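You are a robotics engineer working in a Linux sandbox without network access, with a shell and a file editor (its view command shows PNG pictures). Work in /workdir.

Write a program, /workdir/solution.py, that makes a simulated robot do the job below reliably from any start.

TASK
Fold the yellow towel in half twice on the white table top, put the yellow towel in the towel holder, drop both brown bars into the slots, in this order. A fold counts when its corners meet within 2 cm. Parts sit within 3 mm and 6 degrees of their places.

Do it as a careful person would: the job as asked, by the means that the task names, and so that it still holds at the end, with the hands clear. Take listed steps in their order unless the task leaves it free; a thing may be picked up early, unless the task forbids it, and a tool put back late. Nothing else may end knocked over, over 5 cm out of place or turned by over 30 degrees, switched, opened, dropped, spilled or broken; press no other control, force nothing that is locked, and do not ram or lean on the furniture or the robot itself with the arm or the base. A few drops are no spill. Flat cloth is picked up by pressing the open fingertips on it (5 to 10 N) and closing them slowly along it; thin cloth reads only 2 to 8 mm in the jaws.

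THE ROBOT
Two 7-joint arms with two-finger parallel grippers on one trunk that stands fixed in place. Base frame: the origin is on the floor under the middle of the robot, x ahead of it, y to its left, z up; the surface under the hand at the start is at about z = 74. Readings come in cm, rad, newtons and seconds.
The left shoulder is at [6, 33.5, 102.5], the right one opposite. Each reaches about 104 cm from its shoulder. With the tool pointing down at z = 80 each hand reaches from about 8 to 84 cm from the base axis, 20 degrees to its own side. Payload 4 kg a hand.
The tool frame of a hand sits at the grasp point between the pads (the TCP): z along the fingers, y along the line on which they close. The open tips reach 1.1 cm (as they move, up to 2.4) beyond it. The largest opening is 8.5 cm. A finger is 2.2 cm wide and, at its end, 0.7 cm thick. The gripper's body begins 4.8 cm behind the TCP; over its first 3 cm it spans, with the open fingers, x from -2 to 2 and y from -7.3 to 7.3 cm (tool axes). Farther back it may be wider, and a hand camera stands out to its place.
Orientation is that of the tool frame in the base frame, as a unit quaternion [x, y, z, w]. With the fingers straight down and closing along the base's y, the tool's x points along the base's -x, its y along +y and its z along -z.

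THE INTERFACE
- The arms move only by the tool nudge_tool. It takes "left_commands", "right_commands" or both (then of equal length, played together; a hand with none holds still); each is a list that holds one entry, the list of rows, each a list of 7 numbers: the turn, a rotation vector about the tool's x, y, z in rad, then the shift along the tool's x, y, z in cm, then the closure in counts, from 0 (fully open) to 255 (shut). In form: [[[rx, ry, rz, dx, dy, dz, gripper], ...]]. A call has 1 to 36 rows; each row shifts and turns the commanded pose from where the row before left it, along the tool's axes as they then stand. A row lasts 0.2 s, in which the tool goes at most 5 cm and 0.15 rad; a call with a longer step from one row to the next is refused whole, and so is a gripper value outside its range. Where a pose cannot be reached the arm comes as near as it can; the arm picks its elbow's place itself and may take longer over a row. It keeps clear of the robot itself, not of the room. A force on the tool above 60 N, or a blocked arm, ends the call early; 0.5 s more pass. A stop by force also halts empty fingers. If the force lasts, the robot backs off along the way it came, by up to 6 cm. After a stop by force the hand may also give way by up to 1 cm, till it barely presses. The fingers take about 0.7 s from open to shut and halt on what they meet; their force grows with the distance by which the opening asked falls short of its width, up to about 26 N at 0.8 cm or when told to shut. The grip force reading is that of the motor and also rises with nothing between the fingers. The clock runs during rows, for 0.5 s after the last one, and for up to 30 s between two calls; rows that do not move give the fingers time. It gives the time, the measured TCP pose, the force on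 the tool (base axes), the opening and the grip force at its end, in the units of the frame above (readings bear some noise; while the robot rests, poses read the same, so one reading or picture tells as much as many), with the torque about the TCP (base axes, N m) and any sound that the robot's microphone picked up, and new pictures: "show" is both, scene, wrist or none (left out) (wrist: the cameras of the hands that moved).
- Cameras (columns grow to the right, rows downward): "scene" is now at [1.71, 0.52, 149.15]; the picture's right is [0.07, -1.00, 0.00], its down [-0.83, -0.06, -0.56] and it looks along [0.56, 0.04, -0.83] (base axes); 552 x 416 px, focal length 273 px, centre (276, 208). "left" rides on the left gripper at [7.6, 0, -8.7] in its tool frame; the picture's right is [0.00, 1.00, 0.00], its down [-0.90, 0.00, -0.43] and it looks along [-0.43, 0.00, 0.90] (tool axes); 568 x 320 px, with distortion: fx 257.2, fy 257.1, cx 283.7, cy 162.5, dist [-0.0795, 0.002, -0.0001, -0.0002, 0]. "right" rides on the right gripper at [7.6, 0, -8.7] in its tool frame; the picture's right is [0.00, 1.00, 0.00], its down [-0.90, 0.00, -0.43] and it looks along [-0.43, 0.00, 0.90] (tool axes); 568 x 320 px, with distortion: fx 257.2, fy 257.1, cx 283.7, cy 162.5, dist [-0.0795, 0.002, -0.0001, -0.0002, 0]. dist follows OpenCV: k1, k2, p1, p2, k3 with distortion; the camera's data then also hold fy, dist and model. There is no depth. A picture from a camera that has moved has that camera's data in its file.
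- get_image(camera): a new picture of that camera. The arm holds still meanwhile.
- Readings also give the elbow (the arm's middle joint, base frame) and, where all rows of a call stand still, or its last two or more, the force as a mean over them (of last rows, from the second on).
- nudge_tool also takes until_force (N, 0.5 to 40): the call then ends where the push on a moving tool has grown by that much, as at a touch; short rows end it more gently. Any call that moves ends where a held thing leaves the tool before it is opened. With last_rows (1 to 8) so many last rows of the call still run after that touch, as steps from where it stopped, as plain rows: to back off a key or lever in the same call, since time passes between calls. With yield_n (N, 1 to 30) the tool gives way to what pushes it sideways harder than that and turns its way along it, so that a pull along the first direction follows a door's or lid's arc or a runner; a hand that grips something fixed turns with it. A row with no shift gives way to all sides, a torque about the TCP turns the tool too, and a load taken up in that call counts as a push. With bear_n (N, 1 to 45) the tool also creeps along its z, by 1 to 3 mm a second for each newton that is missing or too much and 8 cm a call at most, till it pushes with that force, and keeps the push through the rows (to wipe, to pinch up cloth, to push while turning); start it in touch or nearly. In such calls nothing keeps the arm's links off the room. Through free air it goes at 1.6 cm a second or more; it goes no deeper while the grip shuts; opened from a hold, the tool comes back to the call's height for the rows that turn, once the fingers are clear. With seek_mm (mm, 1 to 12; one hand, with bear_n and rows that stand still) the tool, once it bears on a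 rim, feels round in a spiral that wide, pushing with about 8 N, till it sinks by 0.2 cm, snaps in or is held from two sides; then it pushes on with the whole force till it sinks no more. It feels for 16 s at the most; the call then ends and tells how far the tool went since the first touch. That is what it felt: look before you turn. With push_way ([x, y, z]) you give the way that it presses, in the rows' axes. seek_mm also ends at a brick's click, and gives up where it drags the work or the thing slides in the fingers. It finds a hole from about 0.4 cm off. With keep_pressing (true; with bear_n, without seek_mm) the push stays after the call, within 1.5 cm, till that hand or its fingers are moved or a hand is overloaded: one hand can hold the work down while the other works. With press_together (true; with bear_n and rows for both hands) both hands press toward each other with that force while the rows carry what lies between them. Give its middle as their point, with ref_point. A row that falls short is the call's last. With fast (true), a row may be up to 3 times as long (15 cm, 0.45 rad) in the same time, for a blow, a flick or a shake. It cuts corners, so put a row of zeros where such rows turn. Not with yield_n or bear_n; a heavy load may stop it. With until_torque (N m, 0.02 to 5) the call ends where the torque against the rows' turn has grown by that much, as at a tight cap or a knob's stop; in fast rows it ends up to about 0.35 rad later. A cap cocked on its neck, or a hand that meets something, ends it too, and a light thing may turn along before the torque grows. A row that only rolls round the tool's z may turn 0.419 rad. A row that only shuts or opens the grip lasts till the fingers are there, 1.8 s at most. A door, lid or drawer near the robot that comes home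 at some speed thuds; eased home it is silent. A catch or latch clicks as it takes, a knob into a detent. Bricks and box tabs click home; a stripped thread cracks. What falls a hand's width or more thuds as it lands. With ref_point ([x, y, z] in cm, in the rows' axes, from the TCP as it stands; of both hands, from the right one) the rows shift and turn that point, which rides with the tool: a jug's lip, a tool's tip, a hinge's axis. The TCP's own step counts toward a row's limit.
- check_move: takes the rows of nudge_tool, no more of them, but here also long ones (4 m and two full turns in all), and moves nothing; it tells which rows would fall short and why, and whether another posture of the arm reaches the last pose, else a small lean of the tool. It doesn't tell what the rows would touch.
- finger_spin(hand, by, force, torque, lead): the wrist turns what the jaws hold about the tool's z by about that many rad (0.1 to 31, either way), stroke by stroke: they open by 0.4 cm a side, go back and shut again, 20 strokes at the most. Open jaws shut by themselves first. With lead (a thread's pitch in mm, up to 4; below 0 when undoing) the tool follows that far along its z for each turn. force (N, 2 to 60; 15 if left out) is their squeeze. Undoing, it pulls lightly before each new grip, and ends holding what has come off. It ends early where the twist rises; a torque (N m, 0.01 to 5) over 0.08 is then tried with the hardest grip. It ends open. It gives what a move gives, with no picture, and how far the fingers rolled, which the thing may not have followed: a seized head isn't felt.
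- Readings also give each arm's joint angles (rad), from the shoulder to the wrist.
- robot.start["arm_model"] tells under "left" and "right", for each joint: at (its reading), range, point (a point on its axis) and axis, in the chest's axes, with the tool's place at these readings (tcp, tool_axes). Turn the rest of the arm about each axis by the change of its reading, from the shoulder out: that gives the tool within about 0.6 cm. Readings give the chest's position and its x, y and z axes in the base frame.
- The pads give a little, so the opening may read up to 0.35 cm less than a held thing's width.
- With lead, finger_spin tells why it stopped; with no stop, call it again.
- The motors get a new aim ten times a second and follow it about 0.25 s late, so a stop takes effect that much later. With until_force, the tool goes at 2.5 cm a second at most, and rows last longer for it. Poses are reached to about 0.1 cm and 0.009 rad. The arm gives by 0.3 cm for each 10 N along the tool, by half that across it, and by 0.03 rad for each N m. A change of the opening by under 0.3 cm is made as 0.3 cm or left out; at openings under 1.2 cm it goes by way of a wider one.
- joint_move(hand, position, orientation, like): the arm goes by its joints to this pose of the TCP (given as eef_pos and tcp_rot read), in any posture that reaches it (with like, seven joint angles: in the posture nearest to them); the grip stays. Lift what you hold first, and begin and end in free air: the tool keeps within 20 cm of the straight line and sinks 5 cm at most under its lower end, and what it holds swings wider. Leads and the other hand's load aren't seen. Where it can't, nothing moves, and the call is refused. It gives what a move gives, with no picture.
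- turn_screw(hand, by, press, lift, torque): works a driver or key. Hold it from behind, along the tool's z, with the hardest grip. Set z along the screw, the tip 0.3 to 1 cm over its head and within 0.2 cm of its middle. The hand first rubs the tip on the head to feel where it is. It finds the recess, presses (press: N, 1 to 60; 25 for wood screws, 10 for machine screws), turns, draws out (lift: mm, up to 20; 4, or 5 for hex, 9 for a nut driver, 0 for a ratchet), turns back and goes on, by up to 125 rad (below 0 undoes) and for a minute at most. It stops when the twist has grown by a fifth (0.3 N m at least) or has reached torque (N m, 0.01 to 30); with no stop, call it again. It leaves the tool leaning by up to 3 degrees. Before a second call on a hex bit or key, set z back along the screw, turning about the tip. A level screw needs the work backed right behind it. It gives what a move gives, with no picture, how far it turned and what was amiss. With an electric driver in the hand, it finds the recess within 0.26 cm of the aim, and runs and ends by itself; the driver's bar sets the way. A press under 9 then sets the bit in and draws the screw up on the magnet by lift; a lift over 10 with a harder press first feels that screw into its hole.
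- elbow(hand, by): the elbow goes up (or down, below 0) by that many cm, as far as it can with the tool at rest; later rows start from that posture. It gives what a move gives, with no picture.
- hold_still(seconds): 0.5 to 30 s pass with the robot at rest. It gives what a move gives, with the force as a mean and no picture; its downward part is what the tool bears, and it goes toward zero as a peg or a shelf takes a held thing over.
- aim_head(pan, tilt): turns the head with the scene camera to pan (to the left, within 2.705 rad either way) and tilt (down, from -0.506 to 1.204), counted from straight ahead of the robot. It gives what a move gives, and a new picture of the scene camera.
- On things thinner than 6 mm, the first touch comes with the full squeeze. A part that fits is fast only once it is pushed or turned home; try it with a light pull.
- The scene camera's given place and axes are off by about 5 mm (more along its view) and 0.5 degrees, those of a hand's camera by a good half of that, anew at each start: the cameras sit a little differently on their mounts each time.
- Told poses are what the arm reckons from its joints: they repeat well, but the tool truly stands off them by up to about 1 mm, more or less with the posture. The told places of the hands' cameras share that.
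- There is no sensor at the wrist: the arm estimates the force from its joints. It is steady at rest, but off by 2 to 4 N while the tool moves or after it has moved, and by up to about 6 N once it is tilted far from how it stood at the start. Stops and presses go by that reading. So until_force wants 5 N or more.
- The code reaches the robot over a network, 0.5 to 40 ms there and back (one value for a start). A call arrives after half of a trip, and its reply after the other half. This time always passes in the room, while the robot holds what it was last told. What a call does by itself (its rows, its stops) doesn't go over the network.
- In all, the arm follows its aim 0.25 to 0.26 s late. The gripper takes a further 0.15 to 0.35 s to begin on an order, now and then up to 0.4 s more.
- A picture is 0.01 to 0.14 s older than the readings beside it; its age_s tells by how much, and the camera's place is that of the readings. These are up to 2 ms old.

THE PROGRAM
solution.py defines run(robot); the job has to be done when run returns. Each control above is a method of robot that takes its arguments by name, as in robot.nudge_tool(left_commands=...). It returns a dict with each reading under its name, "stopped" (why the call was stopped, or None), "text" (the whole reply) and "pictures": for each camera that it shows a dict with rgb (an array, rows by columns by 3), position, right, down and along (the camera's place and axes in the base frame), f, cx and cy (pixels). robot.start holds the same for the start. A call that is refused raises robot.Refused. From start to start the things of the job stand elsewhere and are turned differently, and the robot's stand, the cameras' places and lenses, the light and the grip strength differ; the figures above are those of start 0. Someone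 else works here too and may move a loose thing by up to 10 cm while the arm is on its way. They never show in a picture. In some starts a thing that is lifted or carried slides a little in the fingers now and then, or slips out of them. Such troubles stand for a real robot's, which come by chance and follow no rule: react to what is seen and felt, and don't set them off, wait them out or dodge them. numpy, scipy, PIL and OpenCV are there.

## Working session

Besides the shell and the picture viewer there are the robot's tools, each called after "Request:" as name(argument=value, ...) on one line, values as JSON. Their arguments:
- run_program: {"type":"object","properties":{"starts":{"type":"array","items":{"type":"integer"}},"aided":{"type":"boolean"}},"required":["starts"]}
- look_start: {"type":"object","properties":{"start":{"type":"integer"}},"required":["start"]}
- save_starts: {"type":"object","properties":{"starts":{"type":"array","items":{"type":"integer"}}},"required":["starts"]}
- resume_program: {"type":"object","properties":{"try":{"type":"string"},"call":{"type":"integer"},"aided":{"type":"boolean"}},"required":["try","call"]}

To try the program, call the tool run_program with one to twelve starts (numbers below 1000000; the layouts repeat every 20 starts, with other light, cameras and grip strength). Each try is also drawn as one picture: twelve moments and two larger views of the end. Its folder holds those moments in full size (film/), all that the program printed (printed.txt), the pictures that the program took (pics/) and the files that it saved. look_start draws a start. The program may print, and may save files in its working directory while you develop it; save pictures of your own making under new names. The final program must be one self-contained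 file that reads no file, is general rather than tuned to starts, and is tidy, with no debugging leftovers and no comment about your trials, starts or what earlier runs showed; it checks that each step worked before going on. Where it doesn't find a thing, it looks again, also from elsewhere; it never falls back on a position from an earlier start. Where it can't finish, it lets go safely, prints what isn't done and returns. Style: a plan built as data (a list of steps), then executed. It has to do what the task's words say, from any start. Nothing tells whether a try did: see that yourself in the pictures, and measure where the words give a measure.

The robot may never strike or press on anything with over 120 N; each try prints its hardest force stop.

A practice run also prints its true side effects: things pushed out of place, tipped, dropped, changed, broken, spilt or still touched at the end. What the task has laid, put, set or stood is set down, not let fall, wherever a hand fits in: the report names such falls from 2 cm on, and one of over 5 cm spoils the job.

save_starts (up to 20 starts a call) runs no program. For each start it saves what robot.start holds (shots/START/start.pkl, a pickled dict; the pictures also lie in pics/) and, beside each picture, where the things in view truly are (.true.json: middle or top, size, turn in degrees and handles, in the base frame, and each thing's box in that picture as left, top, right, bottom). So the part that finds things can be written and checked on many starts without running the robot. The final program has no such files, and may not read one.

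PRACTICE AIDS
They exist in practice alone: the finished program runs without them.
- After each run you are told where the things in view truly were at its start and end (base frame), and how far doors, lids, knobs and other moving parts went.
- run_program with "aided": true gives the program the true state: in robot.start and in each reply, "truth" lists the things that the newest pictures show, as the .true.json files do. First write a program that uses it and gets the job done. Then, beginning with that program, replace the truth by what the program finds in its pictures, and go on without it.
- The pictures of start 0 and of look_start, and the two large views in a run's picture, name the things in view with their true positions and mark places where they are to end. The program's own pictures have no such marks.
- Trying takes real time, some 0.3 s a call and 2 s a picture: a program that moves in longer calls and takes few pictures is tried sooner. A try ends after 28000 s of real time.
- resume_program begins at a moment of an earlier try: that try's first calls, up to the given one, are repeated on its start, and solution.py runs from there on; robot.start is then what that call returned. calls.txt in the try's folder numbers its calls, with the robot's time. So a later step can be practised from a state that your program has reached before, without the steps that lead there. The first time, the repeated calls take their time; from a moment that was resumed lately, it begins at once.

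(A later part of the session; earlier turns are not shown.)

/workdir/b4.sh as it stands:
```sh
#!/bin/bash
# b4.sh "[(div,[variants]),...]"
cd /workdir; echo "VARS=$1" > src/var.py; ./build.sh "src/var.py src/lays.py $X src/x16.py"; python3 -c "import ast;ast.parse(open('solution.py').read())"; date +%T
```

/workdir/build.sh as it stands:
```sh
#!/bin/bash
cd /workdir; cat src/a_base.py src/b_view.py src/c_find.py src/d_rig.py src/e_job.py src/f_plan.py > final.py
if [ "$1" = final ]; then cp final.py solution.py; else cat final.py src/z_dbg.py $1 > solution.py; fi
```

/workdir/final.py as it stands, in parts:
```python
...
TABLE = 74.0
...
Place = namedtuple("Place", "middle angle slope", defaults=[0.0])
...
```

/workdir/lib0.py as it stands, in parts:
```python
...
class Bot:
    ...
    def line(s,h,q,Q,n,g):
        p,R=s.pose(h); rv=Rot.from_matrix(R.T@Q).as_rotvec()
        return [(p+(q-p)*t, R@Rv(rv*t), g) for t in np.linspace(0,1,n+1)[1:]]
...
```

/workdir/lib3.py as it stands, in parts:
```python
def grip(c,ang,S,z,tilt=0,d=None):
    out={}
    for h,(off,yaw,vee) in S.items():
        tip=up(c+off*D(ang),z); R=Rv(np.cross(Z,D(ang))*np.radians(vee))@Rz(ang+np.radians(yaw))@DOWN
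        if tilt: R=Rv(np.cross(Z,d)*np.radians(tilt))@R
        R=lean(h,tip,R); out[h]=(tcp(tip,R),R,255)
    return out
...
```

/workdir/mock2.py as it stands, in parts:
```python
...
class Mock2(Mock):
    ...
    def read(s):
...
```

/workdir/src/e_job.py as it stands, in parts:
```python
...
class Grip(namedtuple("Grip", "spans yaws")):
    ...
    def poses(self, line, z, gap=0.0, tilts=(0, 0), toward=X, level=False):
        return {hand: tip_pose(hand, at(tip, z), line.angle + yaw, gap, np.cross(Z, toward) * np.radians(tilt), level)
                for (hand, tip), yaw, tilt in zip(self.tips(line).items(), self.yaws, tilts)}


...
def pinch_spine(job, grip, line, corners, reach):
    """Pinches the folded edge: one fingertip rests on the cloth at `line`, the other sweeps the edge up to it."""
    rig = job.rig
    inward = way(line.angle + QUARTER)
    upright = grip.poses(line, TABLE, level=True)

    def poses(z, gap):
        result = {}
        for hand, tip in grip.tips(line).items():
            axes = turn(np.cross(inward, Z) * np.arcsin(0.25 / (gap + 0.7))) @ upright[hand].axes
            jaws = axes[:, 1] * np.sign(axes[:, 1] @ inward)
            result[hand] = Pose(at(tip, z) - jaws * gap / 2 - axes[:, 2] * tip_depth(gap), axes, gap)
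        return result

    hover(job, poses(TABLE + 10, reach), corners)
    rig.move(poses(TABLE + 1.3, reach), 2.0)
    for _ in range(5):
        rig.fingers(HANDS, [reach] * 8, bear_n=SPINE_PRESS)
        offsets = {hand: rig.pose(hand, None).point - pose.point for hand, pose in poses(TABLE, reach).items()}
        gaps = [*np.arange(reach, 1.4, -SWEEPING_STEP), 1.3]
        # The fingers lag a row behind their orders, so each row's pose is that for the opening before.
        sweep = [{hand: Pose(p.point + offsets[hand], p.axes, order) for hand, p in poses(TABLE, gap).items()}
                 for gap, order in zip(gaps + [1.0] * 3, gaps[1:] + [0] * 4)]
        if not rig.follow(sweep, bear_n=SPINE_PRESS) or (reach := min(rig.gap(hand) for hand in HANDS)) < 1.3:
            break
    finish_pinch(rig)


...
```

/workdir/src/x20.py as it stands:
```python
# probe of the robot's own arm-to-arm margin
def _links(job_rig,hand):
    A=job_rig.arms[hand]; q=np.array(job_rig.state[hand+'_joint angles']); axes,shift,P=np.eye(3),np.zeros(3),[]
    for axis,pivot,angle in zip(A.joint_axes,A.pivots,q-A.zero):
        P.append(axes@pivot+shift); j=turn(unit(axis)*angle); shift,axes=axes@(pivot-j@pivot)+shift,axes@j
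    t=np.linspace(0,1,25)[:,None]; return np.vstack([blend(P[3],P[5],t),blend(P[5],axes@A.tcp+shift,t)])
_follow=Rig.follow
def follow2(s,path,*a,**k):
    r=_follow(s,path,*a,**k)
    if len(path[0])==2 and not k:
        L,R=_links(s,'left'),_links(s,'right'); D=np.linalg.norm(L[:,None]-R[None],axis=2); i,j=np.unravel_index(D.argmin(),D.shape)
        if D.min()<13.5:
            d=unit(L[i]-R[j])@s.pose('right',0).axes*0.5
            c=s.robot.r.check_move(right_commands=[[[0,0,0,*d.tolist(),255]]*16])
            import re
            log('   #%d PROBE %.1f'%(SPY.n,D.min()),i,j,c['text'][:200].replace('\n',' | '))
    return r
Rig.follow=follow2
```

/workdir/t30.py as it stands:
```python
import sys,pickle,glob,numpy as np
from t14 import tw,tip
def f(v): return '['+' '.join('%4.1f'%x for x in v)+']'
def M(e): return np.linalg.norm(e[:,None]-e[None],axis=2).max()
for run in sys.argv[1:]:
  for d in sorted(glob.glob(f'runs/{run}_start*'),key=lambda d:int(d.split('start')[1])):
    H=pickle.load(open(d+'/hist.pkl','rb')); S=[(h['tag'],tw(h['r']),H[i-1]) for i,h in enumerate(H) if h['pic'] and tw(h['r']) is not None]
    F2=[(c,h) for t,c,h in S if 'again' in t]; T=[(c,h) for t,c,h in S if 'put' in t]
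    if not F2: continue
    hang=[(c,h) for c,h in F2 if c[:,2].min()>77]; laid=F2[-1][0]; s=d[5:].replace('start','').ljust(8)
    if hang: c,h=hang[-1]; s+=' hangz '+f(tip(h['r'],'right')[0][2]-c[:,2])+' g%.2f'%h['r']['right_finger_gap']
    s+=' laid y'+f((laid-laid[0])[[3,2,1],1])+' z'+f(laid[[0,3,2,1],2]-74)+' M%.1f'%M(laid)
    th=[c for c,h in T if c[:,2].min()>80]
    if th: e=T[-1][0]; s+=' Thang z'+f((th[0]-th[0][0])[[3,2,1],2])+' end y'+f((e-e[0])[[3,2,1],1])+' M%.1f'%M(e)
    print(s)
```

```bash
cd /workdir && python3 - <<'E'
s=open('src/e_job.py').read()
s=s.replace("    upright = grip.poses(line, TABLE, level=True)\n","    upright = grip.poses(Place(line.middle - inward * reach / 2, line.angle), TABLE + 10, level=True)\n")
open('src/e_job.py','w').write(s)
E
./build.sh ""; export OMP_NUM_THREADS=1; python3 mock3.py pass 12.5 200 7 10 0 300
./b4.sh "[(1,['pass'])]"; X=src/x20.py ./b4.sh "[(1,['pass'])]"; sed -i "s/c\['text'\]\[:200\].replace('\\\\n',' | ')/re.findall(r'short: row (\\\\d+)',c['text'])/" src/x20.py; grep -n PROBE src/x20.py;  X=src/x20.py ./b4.sh "[(1,['pass'])]"
```

```text
200 [59.  25.5] F1:hover=10.6 F1:pinch=9.6 F1:lift=10.5 F2:hover=10.1 F2:pinch=9.9 F2:lift=10.8 T:hover=11.0 T:pinch_spine=9.9 T:lift=9.0 S[True ey9 l7:0.35 t8]
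7 [54.  25.5]  
10 [49.  25.5]  
0 [59.  35.5] F1:pinch=12.4 F2:hover=11.3 F2:pinch=11.0 F2:lift=11.9 T:pinch_spine=12.1 T:lift=11.1 T[True ey3 l6:0.43 t43]
300 [59.  30.5]  F1[False ey-6 r7:0.32 t26] F2[False ey-6 r7:0.32 t25] T[False ey-6 r7:0.32 t25]
fold the towel in half: the towel's outline was not seen
fold the towel in half: the towel's outline was not seen
fold the towel in half: the towel's outline was not seen
fold the towel in half: the towel's outline was not seen
fold the towel in half: the towel's outline was not seen
fold the towel in half: the towel's outline was not seen
fold the towel in half again: the towel's outline was not seen
fold the towel in half again: the towel's outline was not seen
fold the towel in half again: the towel's outline was not seen
fold the towel in half again: the towel's outline was not seen
fold the towel in half again: the towel's outline was not seen
fold the towel in half again: the towel's outline was not seen
put the towel in the holder: the towel's outline was not seen
put the towel in the holder: the towel's outline was not seen
put the towel in the holder: the towel's outline was not seen
02:18:09
02:18:09
16:            log('   #%d PROBE %.1f'%(SPY.n,D.min()),i,j,re.findall(r'short: row (\d+)',c['text']))
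02:18:09
```

Request:
run_program(starts=[140,143,151,152,159,147,141,158,144,145], aided=true)

```text
start 140: the program ran to its end; ended at 215 s after 125 calls; force stops 0; side effects: none; picture: runs/083_start140/film.png
truly, at the start (base frame, cm): yellow towel middle [60.0, -1.5, 74.1], its own corners [[74.6, 19.3, 74.1], [45.4, 19.3, 74.1], [45.4, -22.1, 74.1], [74.7, -22.4, 74.1]], 99% lying open; white table top top [73.5, -21.5, 74.0], turned 90.0 degrees; towel holder top [59.0, 35.5, 74.8], turned 90.0 degrees; holder bar middle [58.5, -27.9, 75.0], turned -179.0 degrees; holder bar middle [60.3, -37.7, 75.0], turned 179.0 degrees; towel holder middle [59.0, 35.5, 77.0], turned -90.0 degrees; teal mailer left inner wall middle [53.5, -43.8, 74.1], turned to 0.0 degrees (shut 90.0, open 0.0); teal mailer left wall top middle [53.5, -46.7, 74.1], turned to 0.0 degrees (shut 90.0, open 0.0); teal mailer left outer wall middle [53.5, -49.7, 74.1], turned to -0.0 degrees (shut 90.0, open 0.0); teal mailer left front ear middle [45.6, -50.4, 74.1], turned to -0.0 degrees (shut 90.0, open 0.0); teal mailer left back ear middle [61.4, -50.4, 74.1], turned to 0.0 degrees (shut 90.0, open 0.0); teal mailer left lid wing middle [69.6, -51.6, 74.1], turned to 0.0 degrees (shut 90.0, open 0.0)
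truly, at the end (base frame, cm): yellow towel middle [60.4, 7.4, 74.9], its own corners [[46.1, 12.0, 74.1], [49.0, 6.6, 74.1], [58.2, 8.1, 74.1], [67.8, 15.5, 74.1]], 32% lying open; white table top top [73.5, -21.5, 74.0], turned 90.0 degrees; towel holder top [59.0, 35.5, 74.8], turned 90.0 degrees; holder bar middle [58.5, -27.9, 75.0], turned -179.0 degrees; holder bar middle [60.3, -37.7, 75.0], turned 179.0 degrees
truly, parts that move: teal mailer left inner wall turns from 90 (shut) to 0 (open) degrees: 0 at the start, 0 to 0 on the way, 0 at the end; teal mailer left wall top turns from 90 (shut) to 0 (open) degrees: 0 at the start, 0 to 0 on the way, 0 at the end; teal mailer left outer wall turns from 90 (shut) to 0 (open) degrees: -0 at the start, -0 to -0 on the way, -0 at the end; teal mailer left front ear turns from 90 (shut) to 0 (open) degrees: -0 at the start, -0 to -0 on the way, -0 at the end; teal mailer left back ear turns from 90 (shut) to 0 (open) degrees: 0 at the start, 0 to 0 on the way, 0 at the end; teal mailer left lid wing turns from 90 (shut) to 0 (open) degrees: 0 at the start, 0 to 0 on the way, 0 at the end; teal mailer front wall turns from 90 (shut) to 0 (open) degrees: 0 at the start, 0 to 0 on the way, 0 at the end; teal mailer right front ear turns from 90 (shut) to 0 (open) degrees: -0 at the start, -0 to -0 on the way, -0 at the end
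fold the towel in half again: the lower layer is not in the fingers
fold the towel in half again: the towel does not lie folded once
Not done: fold the towel in half again; put the towel in the holder

start 143: the program ran to its end; ended at 233 s after 122 calls; force stops 0; side effects: none; picture: runs/083_start143/film.png
truly, at the start (base frame, cm): yellow towel middle [60.8, 4.1, 74.1], its own corners [[71.4, 27.3, 74.1], [42.6, 21.9, 74.1], [50.2, -18.8, 74.1], [79.0, -13.7, 74.1]], 100% lying open; white table top top [68.5, -16.5, 74.0], turned 90.0 degrees; towel holder top [54.0, 40.5, 74.8], turned 90.0 degrees; holder bar middle [55.6, -23.9, 75.0], turned 179.0 degrees; holder bar middle [51.8, -32.0, 75.0], turned 176.0 degrees; towel holder middle [54.0, 40.5, 77.0], turned -90.0 degrees; teal mailer left inner wall middle [48.5, -38.8, 74.1], turned to 0.0 degrees (shut 90.0, open 0.0); teal mailer left wall top middle [48.5, -41.7, 74.1], turned to 0.0 degrees (shut 90.0, open 0.0); teal mailer left outer wall middle [48.5, -44.7, 74.1], turned to -0.0 degrees (shut 90.0, open 0.0); teal mailer left back ear middle [56.4, -45.4, 74.1], turned to 0.0 degrees (shut 90.0, open 0.0); teal mailer left front ear middle [40.6, -45.4, 74.1], turned to -0.0 degrees (shut 90.0, open 0.0); teal mailer left lid wing middle [64.6, -46.6, 74.1], turned to 0.0 degrees (shut 90.0, open 0.0)
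truly, at the end (base frame, cm): yellow towel middle [54.3, 39.6, 75.7], its own corners [[44.2, 46.1, 75.8], [44.4, 46.0, 74.9], [44.4, 45.8, 75.1], [44.4, 46.0, 75.4]], 22% lying open; towel holder top [54.0, 40.5, 74.8], turned 90.0 degrees; towel holder middle [54.0, 40.5, 77.0], turned -90.0 degrees
truly, parts that move: teal mailer left inner wall turns from 90 (shut) to 0 (open) degrees: 0 at the start, 0 to 0 on the way, 0 at the end; teal mailer left wall top turns from 90 (shut) to 0 (open) degrees: 0 at the start, 0 to 0 on the way, 0 at the end; teal mailer left outer wall turns from 90 (shut) to 0 (open) degrees: -0 at the start, -0 to -0 on the way, -0 at the end; teal mailer left back ear turns from 90 (shut) to 0 (open) degrees: 0 at the start, 0 to 0 on the way, 0 at the end; teal mailer left front ear turns from 90 (shut) to 0 (open) degrees: -0 at the start, -0 to -0 on the way, -0 at the end; teal mailer left lid wing turns from 90 (shut) to 0 (open) degrees: 0 at the start, 0 to 0 on the way, 0 at the end; teal mailer front wall turns from 90 (shut) to 0 (open) degrees: 0 at the start, 0 to 0 on the way, 0 at the end; teal mailer right front ear turns from 90 (shut) to 0 (open) degrees: -0 at the start, -0 to -0 on the way, -0 at the end
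find the holder: the looks at the holder do not agree
Done.

start 151: the program ran to its end; ended at 215 s after 105 calls; force stops 0; side effects: none; picture: runs/083_start151/film.png
truly, at the start (base frame, cm): yellow towel middle [55.0, -1.5, 74.1], its own corners [[69.6, 19.3, 74.1], [40.4, 19.3, 74.1], [40.4, -22.1, 74.1], [69.7, -22.4, 74.1]], 99% lying open; white table top top [68.5, -21.5, 74.0], turned 90.0 degrees; towel holder top [54.0, 35.5, 74.8], turned 90.0 degrees; holder bar middle [62.4, -27.2, 75.0], turned -172.0 degrees; holder bar middle [55.7, -37.3, 75.0], turned -10.0 degrees; towel holder middle [54.0, 35.5, 77.0], turned -90.0 degrees; teal mailer left inner wall middle [48.5, -43.8, 74.1], turned to 0.0 degrees (shut 90.0, open 0.0); teal mailer left wall top middle [48.5, -46.7, 74.1], turned to 0.0 degrees (shut 90.0, open 0.0)
truly, at the end (base frame, cm): yellow towel middle [54.2, 34.8, 75.7], its own corners [[44.0, 40.9, 75.7], [44.2, 40.8, 74.9], [44.4, 40.7, 75.1], [44.3, 40.9, 75.2]], 21% lying open; towel holder top [54.0, 35.5, 74.8], turned 90.0 degrees; towel holder middle [54.0, 35.5, 77.0], turned -90.0 degrees
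truly, parts that move: teal mailer left inner wall turns from 90 (shut) to 0 (open) degrees: 0 at the start, 0 to 0 on the way, 0 at the end; teal mailer left wall top turns from 90 (shut) to 0 (open) degrees: 0 at the start, 0 to 0 on the way, 0 at the end; teal mailer front wall turns from 90 (shut) to 0 (open) degrees: 0 at the start, 0 to 0 on the way, 0 at the end; teal mailer left front ear turns from 90 (shut) to 0 (open) degrees: -0 at the start, -0 to -0 on the way, -0 at the end; teal mailer right front ear turns from 90 (shut) to 0 (open) degrees: -0 at the start, -0 to -0 on the way, -0 at the end; teal mailer left outer wall turns from 90 (shut) to 0 (open) degrees: -0 at the start, -0 to -0 on the way, -0 at the end; teal mailer right outer wall turns from 90 (shut) to 0 (open) degrees: -0 at the start, -0 to -0 on the way, -0 at the end; teal mailer back wall turns from 90 (shut) to 0 (open) degrees: -0 at the start, -0 to -0 on the way, -0 at the end
Done.

start 152: the program ran to its end; ended at 215 s after 106 calls; force stops 0; side effects: none; picture: runs/083_start152/film.png
truly, at the start (base frame, cm): yellow towel middle [55.0, 3.5, 74.1], its own corners [[69.7, 24.3, 74.1], [40.4, 24.3, 74.1], [40.3, -17.1, 74.1], [69.6, -17.4, 74.1]], 99% lying open; white table top top [68.5, -16.5, 74.0], turned 90.0 degrees; towel holder top [54.0, 40.5, 74.8], turned 90.0 degrees; holder bar middle [62.2, -23.7, 75.0], turned 174.0 degrees; holder bar middle [50.9, -30.8, 75.0], turned 169.0 degrees; towel holder middle [54.0, 40.5, 77.0], turned -90.0 degrees; teal mailer left inner wall middle [48.5, -38.8, 74.1], turned to 0.0 degrees (shut 90.0, open 0.0); teal mailer left wall top middle [48.5, -41.8, 74.1], turned to 0.0 degrees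 (shut 90.0, open 0.0)
truly, at the end (base frame, cm): yellow towel middle [54.0, 40.2, 75.6], its own corners [[43.8, 46.3, 75.4], [43.6, 45.9, 74.9], [43.8, 46.0, 75.0], [43.8, 46.1, 75.2]], 23% lying open; towel holder top [54.0, 40.5, 74.8], turned 90.0 degrees; towel holder middle [54.0, 40.5, 77.0], turned -90.0 degrees
truly, parts that move: teal mailer left inner wall turns from 90 (shut) to 0 (open) degrees: 0 at the start, 0 to 0 on the way, 0 at the end; teal mailer left wall top turns from 90 (shut) to 0 (open) degrees: 0 at the start, 0 to 0 on the way, 0 at the end; teal mailer front wall turns from 90 (shut) to 0 (open) degrees: 0 at the start, 0 to 0 on the way, 0 at the end; teal mailer right front ear turns from 90 (shut) to 0 (open) degrees: -0 at the start, -0 to -0 on the way, -0 at the end; teal mailer left front ear turns from 90 (shut) to 0 (open) degrees: -0 at the start, -0 to -0 on the way, -0 at the end; teal mailer right outer wall turns from 90 (shut) to 0 (open) degrees: -0 at the start, -0 to -0 on the way, -0 at the end; teal mailer right wall top turns from 90 (shut) to 0 (open) degrees: 0 at the start, 0 to 0 on the way, 0 at the end; teal mailer left outer wall turns from 90 (shut) to 0 (open) degrees: -0 at the start, -0 to -0 on the way, -0 at the end
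Done.

start 159: the program ran to its end; ended at 204 s after 106 calls; force stops 0; side effects: none; picture: runs/083_start159/film.png
truly, at the start (base frame, cm): yellow towel middle [51.5, -7.7, 74.1], its own corners [[64.4, 14.3, 74.1], [35.2, 11.8, 74.1], [38.6, -29.4, 74.1], [67.8, -27.3, 74.1]], 100% lying open; white table top top [68.5, -26.5, 74.0], turned 90.0 degrees; towel holder top [54.0, 30.5, 74.8], turned 90.0 degrees; holder bar middle [63.5, -36.1, 75.0], turned 171.0 degrees; holder bar middle [63.6, -43.4, 75.0], turned -178.0 degrees; towel holder middle [54.0, 30.5, 77.0], turned -90.0 degrees; teal mailer left inner wall middle [48.5, -48.8, 74.1], turned to 0.0 degrees (shut 90.0, open 0.0); teal mailer left wall top middle [48.5, -51.7, 74.1], turned to 0.0 degrees (shut 90.0, open 0.0); teal mailer left outer wall middle [48.5, -54.7, 74.1], turned to -0.0 degrees (shut 90.0, open 0.0); teal mailer left front ear middle [40.6, -55.4, 74.1], turned to -0.0 degrees (shut 90.0, open 0.0); teal mailer left back ear middle [56.4, -55.4, 74.1], turned to 0.0 degrees (shut 90.0, open 0.0)
truly, at the end (base frame, cm): yellow towel middle [54.3, 29.9, 75.7], its own corners [[44.4, 36.2, 75.9], [44.1, 36.0, 74.9], [44.5, 36.0, 75.1], [44.5, 36.2, 75.2]], 22% lying open; towel holder top [54.0, 30.5, 74.8], turned 90.0 degrees; towel holder middle [54.0, 30.5, 77.0], turned -90.0 degrees; teal mailer right front ear middle [40.6, -76.6, 74.1], turned to -0.0 degrees (shut 90.0, open 0.0); teal mailer front wall middle [40.5, -66.0, 74.1], turned to 0.0 degrees (shut 90.0, open 0.0)
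truly, parts that move: teal mailer left inner wall turns from 90 (shut) to 0 (open) degrees: 0 at the start, 0 to 0 on the way, 0 at the end; teal mailer left wall top turns from 90 (shut) to 0 (open) degrees: 0 at the start, 0 to 0 on the way, 0 at the end; teal mailer left outer wall turns from 90 (shut) to 0 (open) degrees: -0 at the start, -0 to -0 on the way, -0 at the end; teal mailer left front ear turns from 90 (shut) to 0 (open) degrees: -0 at the start, -0 to -0 on the way, -0 at the end; teal mailer left back ear turns from 90 (shut) to 0 (open) degrees: 0 at the start, 0 to 0 on the way, 0 at the end; teal mailer front wall turns from 90 (shut) to 0 (open) degrees: 0 at the start, 0 to 0 on the way, 0 at the end; teal mailer right front ear turns from 90 (shut) to 0 (open) degrees: -0 at the start, -0 to -0 on the way, -0 at the end; teal mailer back wall turns from 90 (shut) to 0 (open) degrees: -0 at the start, -0 to -0 on the way, -0 at the end
Done.

start 147: the program ran to its end; ended at 219 s after 107 calls; force stops 0; side effects: none; picture: runs/083_start147/film.png
truly, at the start (base frame, cm): yellow towel middle [53.7, -10.5, 74.1], its own corners [[68.9, 9.9, 74.1], [39.7, 10.7, 74.1], [38.4, -30.7, 74.1], [67.7, -31.8, 74.1]], 100% lying open; white table top top [68.5, -31.5, 74.0], turned 90.0 degrees; towel holder top [54.0, 25.5, 74.8], turned 90.0 degrees; holder bar middle [57.7, -40.4, 75.0], turned -177.0 degrees; holder bar middle [55.8, -47.4, 75.0], turned -11.0 degrees; teal mailer left inner wall middle [48.5, -53.8, 74.1], turned to 0.0 degrees (shut 90.0, open 0.0); towel holder middle [54.0, 25.5, 77.0], turned -90.0 degrees; teal mailer left wall top middle [48.5, -56.7, 74.1], turned to 0.0 degrees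 (shut 90.0, open 0.0); teal mailer left outer wall middle [48.5, -59.7, 74.1], turned to -0.0 degrees (shut 90.0, open 0.0); teal mailer left back ear middle [56.4, -60.4, 74.1], turned to 0.0 degrees (shut 90.0, open 0.0); teal mailer left front ear middle [40.6, -60.4, 74.1], turned to -0.0 degrees (shut 90.0, open 0.0); teal mailer left lid wing middle [64.6, -61.6, 74.1], turned to 0.0 degrees (shut 90.0, open 0.0); teal mailer middle [48.5, -71.0, 74.1], turned -90.0 degrees; teal mailer back wall middle [56.6, -71.0, 74.1], turned to -0.0 degrees (shut 90.0, open 0.0); teal mailer front wall middle [40.5, -71.0, 74.1], turned to 0.0 degrees (shut 90.0, open 0.0)
truly, at the end (base frame, cm): yellow towel middle [54.6, 25.3, 75.5], its own corners [[44.4, 31.6, 75.5], [44.5, 31.2, 74.9], [44.7, 31.3, 75.0], [44.6, 31.4, 75.1]], 23% lying open; towel holder top [54.0, 25.5, 74.8], turned 90.0 degrees; towel holder middle [54.0, 25.5, 77.0], turned -90.0 degrees; teal mailer right front ear middle [40.6, -81.6, 74.1], turned to -0.0 degrees (shut 90.0, open 0.0); teal mailer front wall middle [40.5, -71.0, 74.1], turned to 0.0 degrees (shut 90.0, open 0.0)
truly, parts that move: teal mailer left inner wall turns from 90 (shut) to 0 (open) degrees: 0 at the start, 0 to 0 on the way, 0 at the end; teal mailer left wall top turns from 90 (shut) to 0 (open) degrees: 0 at the start, 0 to 0 on the way, 0 at the end; teal mailer left outer wall turns from 90 (shut) to 0 (open) degrees: -0 at the start, -0 to -0 on the way, -0 at the end; teal mailer left back ear turns from 90 (shut) to 0 (open) degrees: 0 at the start, 0 to 0 on the way, 0 at the end; teal mailer left front ear turns from 90 (shut) to 0 (open) degrees: -0 at the start, -0 to -0 on the way, -0 at the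 end; teal mailer left lid wing turns from 90 (shut) to 0 (open) degrees: 0 at the start, 0 to 0 on the way, 0 at the end; teal mailer back wall turns from 90 (shut) to 0 (open) degrees: -0 at the start, -0 to -0 on the way, -0 at the end; teal mailer front wall turns from 90 (shut) to 0 (open) degrees: 0 at the start, 0 to 0 on the way, 0 at the end
Done.

start 141: the program ran to its end; ended at 212 s after 108 calls; force stops 0; side effects: none; picture: runs/083_start141/film.png
truly, at the start (base frame, cm): yellow towel middle [43.3, -4.2, 74.1], its own corners [[56.6, 17.5, 74.1], [27.4, 15.6, 74.1], [30.0, -25.7, 74.1], [59.2, -24.1, 74.1]], 100% lying open; white table top top [53.5, -26.5, 74.0], turned 90.0 degrees; towel holder top [39.0, 30.5, 74.8], turned 90.0 degrees; holder bar middle [51.8, -33.0, 75.0], turned 176.0 degrees; holder bar middle [38.9, -39.4, 75.0], turned 176.0 degrees; towel holder middle [39.0, 30.5, 77.0], turned -90.0 degrees; teal mailer left inner wall middle [33.5, -48.8, 74.1], turned to 0.0 degrees (shut 90.0, open 0.0); teal mailer left wall top middle [33.5, -51.8, 74.1], turned to 0.0 degrees (shut 90.0, open 0.0); teal mailer left back ear middle [41.4, -55.4, 74.1], turned to 0.0 degrees (shut 90.0, open 0.0); teal mailer left lid wing middle [49.6, -56.6, 74.1], turned to 0.0 degrees (shut 90.0, open 0.0); teal mailer left outer wall middle [33.5, -54.7, 74.1], turned to -0.0 degrees (shut 90.0, open 0.0); teal mailer left front ear middle [25.6, -55.4, 74.1], turned to -0.0 degrees (shut 90.0, open 0.0)
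truly, at the end (base frame, cm): yellow towel middle [38.3, 30.4, 75.6], its own corners [[28.2, 36.4, 75.4], [28.1, 35.9, 74.9], [27.9, 36.0, 75.1], [28.1, 36.2, 75.2]], 23% lying open; towel holder top [39.0, 30.5, 74.8], turned 90.0 degrees; teal mailer right front ear middle [25.6, -76.6, 74.1], turned to -0.0 degrees (shut 90.0, open 0.0); teal mailer front wall middle [25.5, -66.0, 74.1], turned to 0.0 degrees (shut 90.0, open 0.0); teal mailer right outer wall middle [33.5, -77.2, 74.1], turned to -0.0 degrees (shut 90.0, open 0.0); teal mailer right wall top middle [33.5, -80.2, 74.1], turned to 0.0 degrees (shut 90.0, open 0.0); teal mailer right inner wall middle [33.5, -83.2, 74.1], turned to 0.0 degrees (shut 90.0, open 0.0); teal mailer middle [33.5, -66.0, 74.1], turned -90.0 degrees; towel holder middle [39.0, 30.5, 77.0], turned -90.0 degrees; sesame brittle packet middle [38.5, -93.2, 75.3], turned -2.0 degrees; teal mailer right back ear middle [41.4, -76.6, 74.1], turned to 0.0 degrees (shut 90.0, open 0.0); teal mailer back wall middle [41.6, -66.0, 74.1], turned to -0.0 degrees (shut 90.0, open 0.0)
truly, parts that move: teal mailer left inner wall turns from 90 (shut) to 0 (open) degrees: 0 at the start, 0 to 0 on the way, 0 at the end; teal mailer left wall top turns from 90 (shut) to 0 (open) degrees: 0 at the start, 0 to 0 on the way, 0 at the end; teal mailer left back ear turns from 90 (shut) to 0 (open) degrees: 0 at the start, 0 to 0 on the way, 0 at the end; teal mailer left lid wing turns from 90 (shut) to 0 (open) degrees: 0 at the start, 0 to 0 on the way, 0 at the end; teal mailer left outer wall turns from 90 (shut) to 0 (open) degrees: -0 at the start, -0 to -0 on the way, -0 at the end; teal mailer left front ear turns from 90 (shut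) to 0 (open) degrees: -0 at the start, -0 to -0 on the way, -0 at the end; teal mailer back wall turns from 90 (shut) to 0 (open) degrees: -0 at the start, -0 to -0 on the way, -0 at the end; teal mailer front wall turns from 90 (shut) to 0 (open) degrees: 0 at the start, 0 to 0 on the way, 0 at the end
Done.

start 158: the program ran to its end; ended at 255 s after 139 calls; force stops 0; side effects: none; picture: runs/083_start158/film.png
truly, at the start (base frame, cm): yellow towel middle [38.2, 4.9, 74.1], its own corners [[54.9, 24.1, 74.1], [25.8, 27.1, 74.1], [21.5, -14.0, 74.1], [50.6, -17.4, 74.1]], 100% lying open; white table top top [53.5, -16.5, 74.0], turned 90.0 degrees; towel holder top [39.0, 40.5, 74.8], turned 90.0 degrees; holder bar middle [48.7, -23.0, 75.0], turned 176.0 degrees; holder bar middle [47.7, -30.1, 75.0], turned -177.0 degrees; towel holder middle [39.0, 40.5, 77.0], turned -90.0 degrees; teal mailer left inner wall middle [33.5, -38.8, 74.1], turned to 0.0 degrees (shut 90.0, open 0.0); teal mailer left lid wing middle [49.6, -46.6, 74.1], turned to 0.0 degrees (shut 90.0, open 0.0); teal mailer left back ear middle [41.4, -45.4, 74.1], turned to 0.0 degrees (shut 90.0, open 0.0); teal mailer left wall top middle [33.5, -41.8, 74.1], turned to 0.0 degrees (shut 90.0, open 0.0); teal mailer left outer wall middle [33.5, -44.7, 74.1], turned to -0.0 degrees (shut 90.0, open 0.0)
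truly, at the end (base frame, cm): yellow towel middle [45.6, 9.6, 74.2], its own corners [[35.0, 23.1, 74.2], [35.3, -4.4, 74.2], [36.3, -4.8, 74.1], [35.6, 23.4, 74.1]], 50% lying open; white table top top [53.5, -16.5, 74.0], turned 90.0 degrees; towel holder top [39.0, 40.5, 74.8], turned 90.0 degrees; holder bar middle [48.7, -23.0, 75.0], turned 176.0 degrees; holder bar middle [47.7, -30.1, 75.0], turned -177.0 degrees; teal mailer right front ear middle [25.6, -66.6, 74.1], turned to -0.0 degrees (shut 90.0, open 0.0); teal mailer right inner wall middle [33.5, -73.2, 74.1], turned to 0.0 degrees (shut 90.0, open 0.0); teal mailer right wall top middle [33.5, -70.2, 74.1], turned to 0.0 degrees (shut 90.0, open 0.0); teal mailer front wall middle [25.5, -56.0, 74.1], turned to 0.0 degrees (shut 90.0, open 0.0); teal mailer right outer wall middle [33.5, -67.2, 74.1], turned to -0.0 degrees (shut 90.0, open 0.0); filter lever middle [28.6, -101.0, 74.9], turned -120.0 degrees; sesame brittle packet middle [38.5, -83.2, 75.3], turned -2.0 degrees; towel holder middle [39.0, 40.5, 77.0], turned -90.0 degrees; teal mailer middle [33.5, -56.0, 74.1], turned -90.0 degrees; teal mailer left front ear middle [25.6, -45.4, 74.1], turned to -0.0 degrees (shut 90.0, open 0.0)
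truly, parts that move: teal mailer left inner wall turns from 90 (shut) to 0 (open) degrees: 0 at the start, 0 to 0 on the way, 0 at the end; teal mailer left lid wing turns from 90 (shut) to 0 (open) degrees: 0 at the start, 0 to 0 on the way, 0 at the end; teal mailer left back ear turns from 90 (shut) to 0 (open) degrees: 0 at the start, 0 to 0 on the way, 0 at the end; teal mailer left wall top turns from 90 (shut) to 0 (open) degrees: 0 at the start, 0 to 0 on the way, 0 at the end; teal mailer left outer wall turns from 90 (shut) to 0 (open) degrees: -0 at the start, -0 to -0 on the way, -0 at the end; teal mailer back wall turns from 90 (shut) to 0 (open) degrees: -0 at the start, -0 to -0 on the way, -0 at the end; teal mailer right outer wall turns from 90 (shut) to 0 (open) degrees: -0 at the start, -0 to -0 on the way, -0 at the end; teal mailer right back ear turns from 90 (shut) to 0 (open) degrees: 0 at the start, 0 to 0 on the way, 0 at the end
fold the towel in half again: the lower layer is not in the fingers
fold the towel in half again: the lower layer is not in the fingers
fold the towel in half again: the lower layer is not in the fingers
Not done: fold the towel in half again; put the towel in the holder

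start 144: the program ran to its end; ended at 206 s after 104 calls; force stops 0; side effects: none; picture: runs/083_start144/film.png
truly, at the start (base frame, cm): yellow towel middle [45.0, -6.5, 74.1], its own corners [[59.6, 14.3, 74.1], [30.4, 14.3, 74.1], [30.4, -27.1, 74.1], [59.7, -27.4, 74.1]], 99% lying open; white table top top [58.5, -26.5, 74.0], turned 90.0 degrees; towel holder top [44.0, 30.5, 74.8], turned 90.0 degrees; holder bar middle [41.3, -28.9, 75.0], turned 180.0 degrees; holder bar middle [40.6, -39.2, 75.0], turned 151.0 degrees; towel holder middle [44.0, 30.5, 77.0], turned -90.0 degrees; teal mailer left inner wall middle [38.5, -48.8, 74.1], turned to 0.0 degrees (shut 90.0, open 0.0); teal mailer left wall top middle [38.5, -51.7, 74.1], turned to 0.0 degrees (shut 90.0, open 0.0); teal mailer left back ear middle [46.4, -55.4, 74.1], turned to 0.0 degrees (shut 90.0, open 0.0); teal mailer left outer wall middle [38.5, -54.7, 74.1], turned to -0.0 degrees (shut 90.0, open 0.0); teal mailer left lid wing middle [54.6, -56.6, 74.1], turned to 0.0 degrees (shut 90.0, open 0.0); teal mailer left front ear middle [30.6, -55.4, 74.1], turned to -0.0 degrees (shut 90.0, open 0.0)
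truly, at the end (base frame, cm): yellow towel middle [44.1, 30.1, 75.7], its own corners [[34.0, 36.6, 75.4], [34.2, 36.5, 74.9], [34.6, 36.3, 75.1], [34.4, 36.5, 75.2]], 21% lying open; towel holder top [44.0, 30.5, 74.8], turned 90.0 degrees; teal mailer right front ear middle [30.6, -76.6, 74.1], turned to -0.0 degrees (shut 90.0, open 0.0); teal mailer front wall middle [30.5, -66.0, 74.1], turned to 0.0 degrees (shut 90.0, open 0.0); towel holder middle [44.0, 30.5, 77.0], turned -90.0 degrees; teal mailer right outer wall middle [38.5, -77.2, 74.1], turned to -0.0 degrees (shut 90.0, open 0.0); teal mailer right wall top middle [38.5, -80.2, 74.1], turned to 0.0 degrees (shut 90.0, open 0.0); teal mailer right inner wall middle [38.5, -83.2, 74.1], turned to 0.0 degrees (shut 90.0, open 0.0); teal mailer middle [38.5, -66.0, 74.1], turned -90.0 degrees
truly, parts that move: teal mailer left inner wall turns from 90 (shut) to 0 (open) degrees: 0 at the start, 0 to 0 on the way, 0 at the end; teal mailer left wall top turns from 90 (shut) to 0 (open) degrees: 0 at the start, 0 to 0 on the way, 0 at the end; teal mailer left back ear turns from 90 (shut) to 0 (open) degrees: 0 at the start, 0 to 0 on the way, 0 at the end; teal mailer left outer wall turns from 90 (shut) to 0 (open) degrees: -0 at the start, -0 to -0 on the way, -0 at the end; teal mailer left lid wing turns from 90 (shut) to 0 (open) degrees: 0 at the start, 0 to 0 on the way, 0 at the end; teal mailer left front ear turns from 90 (shut) to 0 (open) degrees: -0 at the start, -0 to -0 on the way, -0 at the end; teal mailer front wall turns from 90 (shut) to 0 (open) degrees: 0 at the start, 0 to 0 on the way, 0 at the end; teal mailer back wall turns from 90 (shut) to 0 (open) degrees: -0 at the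 start, -0 to -0 on the way, -0 at the end
Done.

start 145: the program ran to its end; ended at 205 s after 104 calls; force stops 0; side effects: none; picture: runs/083_start145/film.png
truly, at the start (base frame, cm): yellow towel middle [50.0, 3.5, 74.1], its own corners [[64.7, 24.3, 74.1], [35.4, 24.3, 74.1], [35.3, -17.1, 74.1], [64.6, -17.4, 74.1]], 99% lying open; white table top top [63.5, -16.5, 74.0], turned 90.0 degrees; towel holder top [49.0, 40.5, 74.8], turned 90.0 degrees; holder bar middle [42.3, -20.3, 75.0], turned -175.0 degrees; holder bar middle [54.1, -27.4, 75.0], turned -167.0 degrees; towel holder middle [49.0, 40.5, 77.0], turned -90.0 degrees; teal mailer left inner wall middle [43.5, -38.8, 74.1], turned to 0.0 degrees (shut 90.0, open 0.0); teal mailer left wall top middle [43.5, -41.8, 74.1], turned to 0.0 degrees (shut 90.0, open 0.0); teal mailer left back ear middle [51.4, -45.4, 74.1], turned to 0.0 degrees (shut 90.0, open 0.0); teal mailer left outer wall middle [43.5, -44.7, 74.1], turned to -0.0 degrees (shut 90.0, open 0.0)
truly, at the end (base frame, cm): yellow towel middle [48.8, 40.0, 75.4], its own corners [[38.7, 46.3, 76.4], [39.1, 46.8, 74.9], [39.8, 47.8, 75.1], [40.3, 46.8, 75.2]], 25% lying open; towel holder top [49.0, 40.5, 74.8], turned 90.0 degrees; teal mailer right front ear middle [35.6, -66.6, 74.1], turned to -0.0 degrees (shut 90.0, open 0.0); towel holder middle [49.0, 40.5, 77.0], turned -90.0 degrees; teal mailer right inner wall middle [43.5, -73.2, 74.1], turned to 0.0 degrees (shut 90.0, open 0.0)
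truly, parts that move: teal mailer left inner wall turns from 90 (shut) to 0 (open) degrees: 0 at the start, 0 to 0 on the way, 0 at the end; teal mailer left wall top turns from 90 (shut) to 0 (open) degrees: 0 at the start, 0 to 0 on the way, 0 at the end; teal mailer left back ear turns from 90 (shut) to 0 (open) degrees: 0 at the start, 0 to 0 on the way, 0 at the end; teal mailer left outer wall turns from 90 (shut) to 0 (open) degrees: -0 at the start, -0 to -0 on the way, -0 at the end; teal mailer front wall turns from 90 (shut) to 0 (open) degrees: 0 at the start, 0 to 0 on the way, 0 at the end; teal mailer right front ear turns from 90 (shut) to 0 (open) degrees: -0 at the start, -0 to -0 on the way, -0 at the end; teal mailer right outer wall turns from 90 (shut) to 0 (open) degrees: -0 at the start, -0 to -0 on the way, -0 at the end; teal mailer left front ear turns from 90 (shut) to 0 (open) degrees: -0 at the start, -0 to -0 on the way, -0 at the end
Done.
```

```bash
cd /workdir && python3 t30.py 083; for s in 140 158 145; do echo == $s; grep -v PROBE runs/083_start$s/log.txt | cut -c1-170; done; echo; grep -h PROBE runs/083_start140/log.txt runs/083_start143/log.txt; head -8 runs/083_start143/log.txt
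```

```text
083_140  laid y[ 3.5 -3.9 -5.4] z[ 0.1  0.1  0.1  0.1] M22.0
083_141  hangz [13.2 13.5 13.5 13.1] g0.52 laid y[-0.3 -0.2 -1.0] z[ 0.5  0.4  0.2  0.1] M1.1 Thang z[-0.1 -0.3 -0.7] end y[-0.2 -0.4 -0.5] M0.7
083_143  hangz [12.9 13.2 13.4 13.0] g0.40 laid y[-0.2 -0.2 -1.1] z[ 0.8  0.5  0.2  0.1] M1.3 Thang z[-0.1 -0.3 -0.6] end y[-0.1 -0.3 -0.1] M0.9
083_144  hangz [13.1 13.4 13.4 13.1] g0.44 laid y[-0.2 -0.4 -0.8] z[ 0.5  0.4  0.2  0.1] M0.9 Thang z[-0.1 -0.3 -0.8] end y[-0.1 -0.3 -0.1] M0.7
083_145  hangz [13.1 13.5 13.6 13.6] g0.48 laid y[ 0.3 -0.1 -0.4] z[ 0.6  0.4  0.2  0.1] M0.8 Thang z[-1.6 -1.7 -1.2] end y[ 0.5  1.5  0.5] M2.3
083_147  hangz [13.1 13.3 13.4 13.1] g0.48 laid y[-0.3 -0.4 -1.0] z[ 0.8  0.3  0.2  0.1] M1.2 Thang z[-0.1 -0.3 -0.6] end y[-0.2 -0.3 -0.4] M0.7
083_151  hangz [13.1 13.4 13.5 13.2] g0.45 laid y[-0.3 -0.3 -0.7] z[ 0.8  0.4  0.2  0.1] M1.0 Thang z[-0.3 -0.4 -0.8] end y[ 0.0 -0.2 -0.1] M0.8
083_152  hangz [13.3 13.5 13.5 13.2] g0.48 laid y[-0.2 -0.3 -0.7] z[ 0.6  0.4  0.2  0.1] M0.9 Thang z[ 0.0 -0.2 -0.6] end y[-0.2 -0.3 -0.4] M0.7
083_158  laid y[ 0.3 -27.9 -27.5] z[ 0.2  0.1  0.1  0.2] M28.2
083_159  hangz [12.9 13.4 13.5 13.1] g0.35 laid y[-0.2 -0.1 -0.8] z[ 0.8  0.4  0.2  0.1] M1.1 Thang z[-0.2 -0.4 -0.6] end y[ 0.0 -0.2 -0.2] M1.1
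== 140
VAR pass
#0 t=0 find the holder
 #6 holder [0.14,0.04] -0.19 -90.0 [59.0,35.5]
  mount [0.1,0.23,-0.08] [-0.0,0.05,0.16]
 #18 holder [-0.03,0.05] 0.09 -90.0 [59.0,35.5]
#18 t=24 fold the towel in half
 #24 towel sides [28.5,41.9,29.9,41.5] mid-err [-0.1,-0.0] own [[0.1,-41.7,0.0],[-29.2,-41.4,0.0],[-29.2,0.0,0.0]] F1 41.7 41.4 M 51.0 top 75.0
   #32 gaps 0.28 0.28 11.4 23.5
   #34 hang [[-0.5,-0.1,0.1],[-29.9,0.8,0.9],[-29.8,1.0,0.5]] gaps 0.28 0.24 10.5 23.9
 #44 towel sides [20.4,29.6,20.1,29.5] mid-err [0.0,-0.1] own [[0.6,-0.4,-0.1],[1.6,-30.0,-0.1],[0.4,-30.0,-0.1]] F1 0.7 1.2 M 30.0 top 75.7
#44 t=90 fold the towel in half again
 #48 towel sides [20.1,29.5,20.2,29.6] mid-err [0.0,-0.1] own [[0.6,-0.4,-0.1],[1.6,-30.0,-0.1],[0.4,-30.0,-0.1]] F1 0.7 1.2 M 30.0 top 75.7
   #56 gaps 0.32 0.36 7.5 3.4
   #58 hang [[0.7,0.2,-0.1],[1.9,-26.7,-0.1],[1.0,-26.6,-0.1]] gaps 0.28 0.24 6.3 23.4
  PRINT fold the towel in half again: the lower layer is not in the fingers
 #72 towel sides [20.6,28.2,20.2,27.8] mid-err [0.3,-0.1] own [[0.7,0.0,-0.1],[1.7,-28.6,-0.1],[0.8,-28.5,-0.1]] F1 0.7 0.9 M 28.7 top 75.7
 #76 towel sides [20.7,28.4,20.4,27.9] mid-err [0.2,-0.1] own [[0.7,0.0,-0.1],[1.7,-28.6,-0.1],[0.8,-28.5,-0.1]] F1 0.7 0.9 M 28.7 top 75.7
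   #84 gaps 0.4 0.88 5.2 17.2
   #86 hang [[0.7,0.1,-0.1],[1.5,-25.9,-0.1],[0.3,-25.2,-0.1]] gaps 0.28 0.8 3.2 15.4
   #88 hang [[15.9,7.3,-4.5],[9.8,-6.7,-4.4],[-0.8,-3.7,1.9]] gaps 0.28 0.76 3.4 14.5
 #98 towel sides [27.6,22.1,20.1,16.7] mid-err [0.2,1.7] own [[21.7,3.5,0.0],[12.1,-3.9,0.0],[2.9,-5.4,0.0]] F1 22.0 9.3 M 22.0 top 77.0
 #102 towel sides [28.3,24.1,20.0,16.2] mid-err [0.1,1.9] own [[21.7,3.5,0.0],[12.1,-3.9,0.0],[2.9,-5.4,0.0]] F1 22.0 9.3 M 22.0 top 77.0
  PRINT fold the towel in half again: the towel does not lie folded once
 #106 towel sides [27.7,21.6,19.9,17.3] mid-err [0.3,1.6] own [[21.7,3.5,0.0],[12.1,-3.9,0.0],[2.9,-5.4,0.0]] F1 22.0 9.3 M 22.0 top 77.0
  PRINT Not done: fold the towel in half again; put the towel in the holder
== 158
VAR pass
#0 t=0 find the holder
 #6 holder [-0.02,-0.07] -0.23 -90.0 [39.0,40.5]
  mount [0.14,-0.0,-0.12] [-0.12,0.15,0.25]
 #18 holder [-0.02,0.08] -0.01 -90.0 [39.0,40.5]
#18 t=28 fold the towel in half
 #28 towel sides [28.4,41.6,29.9,41.6] mid-err [0.0,-0.1] own [[-4.3,-41.5,0.0],[-33.4,-38.1,0.0],[-29.1,3.0,0.0]] F1 41.7 41.3 M 50.9 top 75.0
   #36 gaps 0.28 0.24 7.0 42.1
   #38 hang [[-0.5,-0.5,0.0],[-29.8,3.3,0.7],[-29.6,3.6,0.3]] gaps 0.28 0.2 7.3 41.7
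 #48 towel sides [20.0,29.4,20.4,29.7] mid-err [0.1,-0.1] own [[0.5,-0.5,-0.2],[1.5,-29.8,-0.2],[0.3,-30.0,-0.2]] F1 0.7 1.2 M 30.0 top 75.6
#48 t=101 fold the towel in half again
 #52 towel sides [20.3,29.4,20.3,29.7] mid-err [0.2,-0.1] own [[0.5,-0.5,-0.2],[1.5,-29.8,-0.2],[0.3,-30.0,-0.2]] F1 0.7 1.2 M 30.0 top 75.6
   #60 gaps 0.36 0.24 7.2 17.3
   #62 hang [[0.6,0.3,-0.2],[1.6,-26.9,-0.2],[0.6,-26.7,-0.2]] gaps 0.28 0.24 4.5 17.3
  PRINT fold the towel in half again: the lower layer is not in the fingers
 #76 towel sides [20.6,29.0,20.3,28.4] mid-err [0.3,0.0] own [[0.6,0.3,-0.2],[1.4,-28.8,-0.2],[0.3,-28.7,-0.2]] F1 0.7 1.1 M 29.1 top 75.6
 #80 towel sides [20.8,29.1,20.4,28.7] mid-err [0.2,0.0] own [[0.6,0.3,-0.2],[1.4,-28.8,-0.2],[0.3,-28.7,-0.2]] F1 0.7 1.1 M 29.1 top 75.6
   #88 gaps 0.4 0.28 41.8 10.0
   #90 hang [[0.6,0.3,-0.2],[0.7,-26.9,-0.2],[-0.3,-26.6,-0.2]] gaps 0.32 0.28 41.9 9.9
  PRINT fold the towel in half again: the lower layer is not in the fingers
 #104 towel sides [20.5,29.2,20.3,28.5] mid-err [0.2,0.0] own [[0.6,0.2,-0.2],[0.7,-29.1,-0.2],[-0.4,-28.8,-0.1]] F1 0.7 1.1 M 29.3 top 75.6
 #108 towel sides [20.7,29.5,20.5,28.6] mid-err [0.1,-0.0] own [[0.6,0.2,-0.2],[0.7,-29.1,-0.2],[-0.4,-28.8,-0.1]] F1 0.7 1.1 M 29.3 top 75.6
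   #116 gaps 0.48 0.32 12.4 8.6
   #118 hang [[0.6,0.2,-0.1],[0.8,-26.9,-0.1],[0.0,-26.6,0.0]] gaps 0.44 0.28 13.1 6.7
  PRINT fold the towel in half again: the lower layer is not in the fingers
 #132 towel sides [20.7,27.9,20.2,29.0] mid-err [0.6,0.0] own [[0.6,0.3,-0.1],[1.3,-27.9,-0.1],[0.3,-27.5,0.0]] F1 0.7 1.1 M 28.2 top 75.6
  PRINT Not done: fold the towel in half again; put the towel in the holder
== 145
VAR pass
#0 t=0 find the holder
 #6 holder [-0.16,0.02] -0.10 -90.0 [49.0,40.5]
  mount [-0.04,-0.01,-0.21] [-0.26,0.07,-0.03]
 #18 holder [0.1,0.03] 0.05 -90.0 [49.0,40.5]
#18 t=26 fold the towel in half
 #24 towel sides [28.4,41.8,30.2,41.5] mid-err [-0.1,-0.0] own [[-0.1,-41.7,0.0],[-29.4,-41.4,0.0],[-29.3,0.0,0.0]] F1 41.7 41.4 M 50.9 top 75.0
   #32 gaps 0.24 0.28 11.6 7.6
   #34 hang [[-0.2,-1.3,0.0],[-29.6,-0.7,0.7],[-29.8,-0.5,0.6]] gaps 0.24 0.28 10.8 7.1
 #44 towel sides [20.4,29.5,20.6,29.8] mid-err [-0.1,0.1] own [[0.4,0.0,-0.2],[0.3,-29.5,-0.2],[-0.1,-29.9,0.0]] F1 0.4 0.6 M 29.9 top 75.1
#44 t=92 fold the towel in half again
 #48 towel sides [20.5,29.6,20.5,29.6] mid-err [-0.1,0.0] own [[0.4,0.0,-0.2],[0.3,-29.5,-0.2],[-0.1,-29.9,0.0]] F1 0.4 0.6 M 29.9 top 75.1
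   #56 gaps 0.32 0.48 38.6 38.2
   #58 hang [[0.3,0.1,-0.1],[0.8,-26.2,-0.1],[0.5,-26.5,0.1]] gaps 0.32 0.48 38.6 38.8
   #60 hang [[0.4,-0.2,-0.5],[0.6,-0.8,-0.5],[0.2,-0.9,-0.4]] gaps 0.32 0.48 38.6 38.6
 #70 towel sides [20.9,15.2,20.8,14.9] mid-err [-0.0,0.0] own [[0.4,0.3,-0.2],[0.7,-0.1,-0.4],[0.3,-0.4,-0.5]] F1 0.5 0.5 M 0.8 top 75.4
#70 t=134 put the towel in the holder
 #74 towel sides [20.9,15.2,20.8,14.9] mid-err [-0.0,0.0] own [[0.4,0.3,-0.2],[0.7,-0.1,-0.4],[0.3,-0.4,-0.5]] F1 0.5 0.5 M 0.8 top 75.4
   #82 gaps 0.8 0.8 31.4 38.2
   #84 hang [[1.1,0.3,-1.6],[1.5,0.2,-1.7],[1.6,-1.8,-1.2]] gaps 0.71 0.76 29.4 37.0
   #86 left hand out of reach, approached as far as the arm can: row 1
 #97 holder [0.09,0.07] 0.09 -90.0 [49.0,40.5]
 #97 stowed True M 2.3 mid [-0.2,-0.5] top 77.9
#97 t=193 take the hands away
  PRINT Done.

   #25 PROBE 12.6 12 24 ['8']
   #31 PROBE 13.5 11 24 ['9']
   #49 PROBE 11.8 14 24 ['8']
   #52 PROBE 13.0 14 24 ['9']
   #55 PROBE 12.7 14 24 ['9']
   #57 PROBE 13.1 14 24 ['10']
   #59 PROBE 12.9 14 24 ['10']
   #62 PROBE 11.9 13 24 ['8']
   #77 PROBE 11.7 13 24 ['8']
   #80 PROBE 13.1 14 24 ['10']
   #83 PROBE 13.2 14 24 ['10']
   #85 PROBE 13.2 14 24 ['9']
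   #65 PROBE 13.1 14 24 ['11']
   #91 PROBE 13.5 16 24 ['12']
VAR pass
#0 t=0 find the holder
 #6 holder [-0.1,0.94] 18.78 -90.0 [54.0,40.5]
  PRINT find the holder: the looks at the holder do not agree
 #22 holder [0.57,-0.14] 0.04 -90.0 [54.0,40.5]
  mount [-0.24,0.11,0.11] [0.19,-0.21,0.71]
 #34 holder [-0.02,-0.03] -0.04 -90.0 [54.0,40.5]
#34 t=49 fold the towel in half
```

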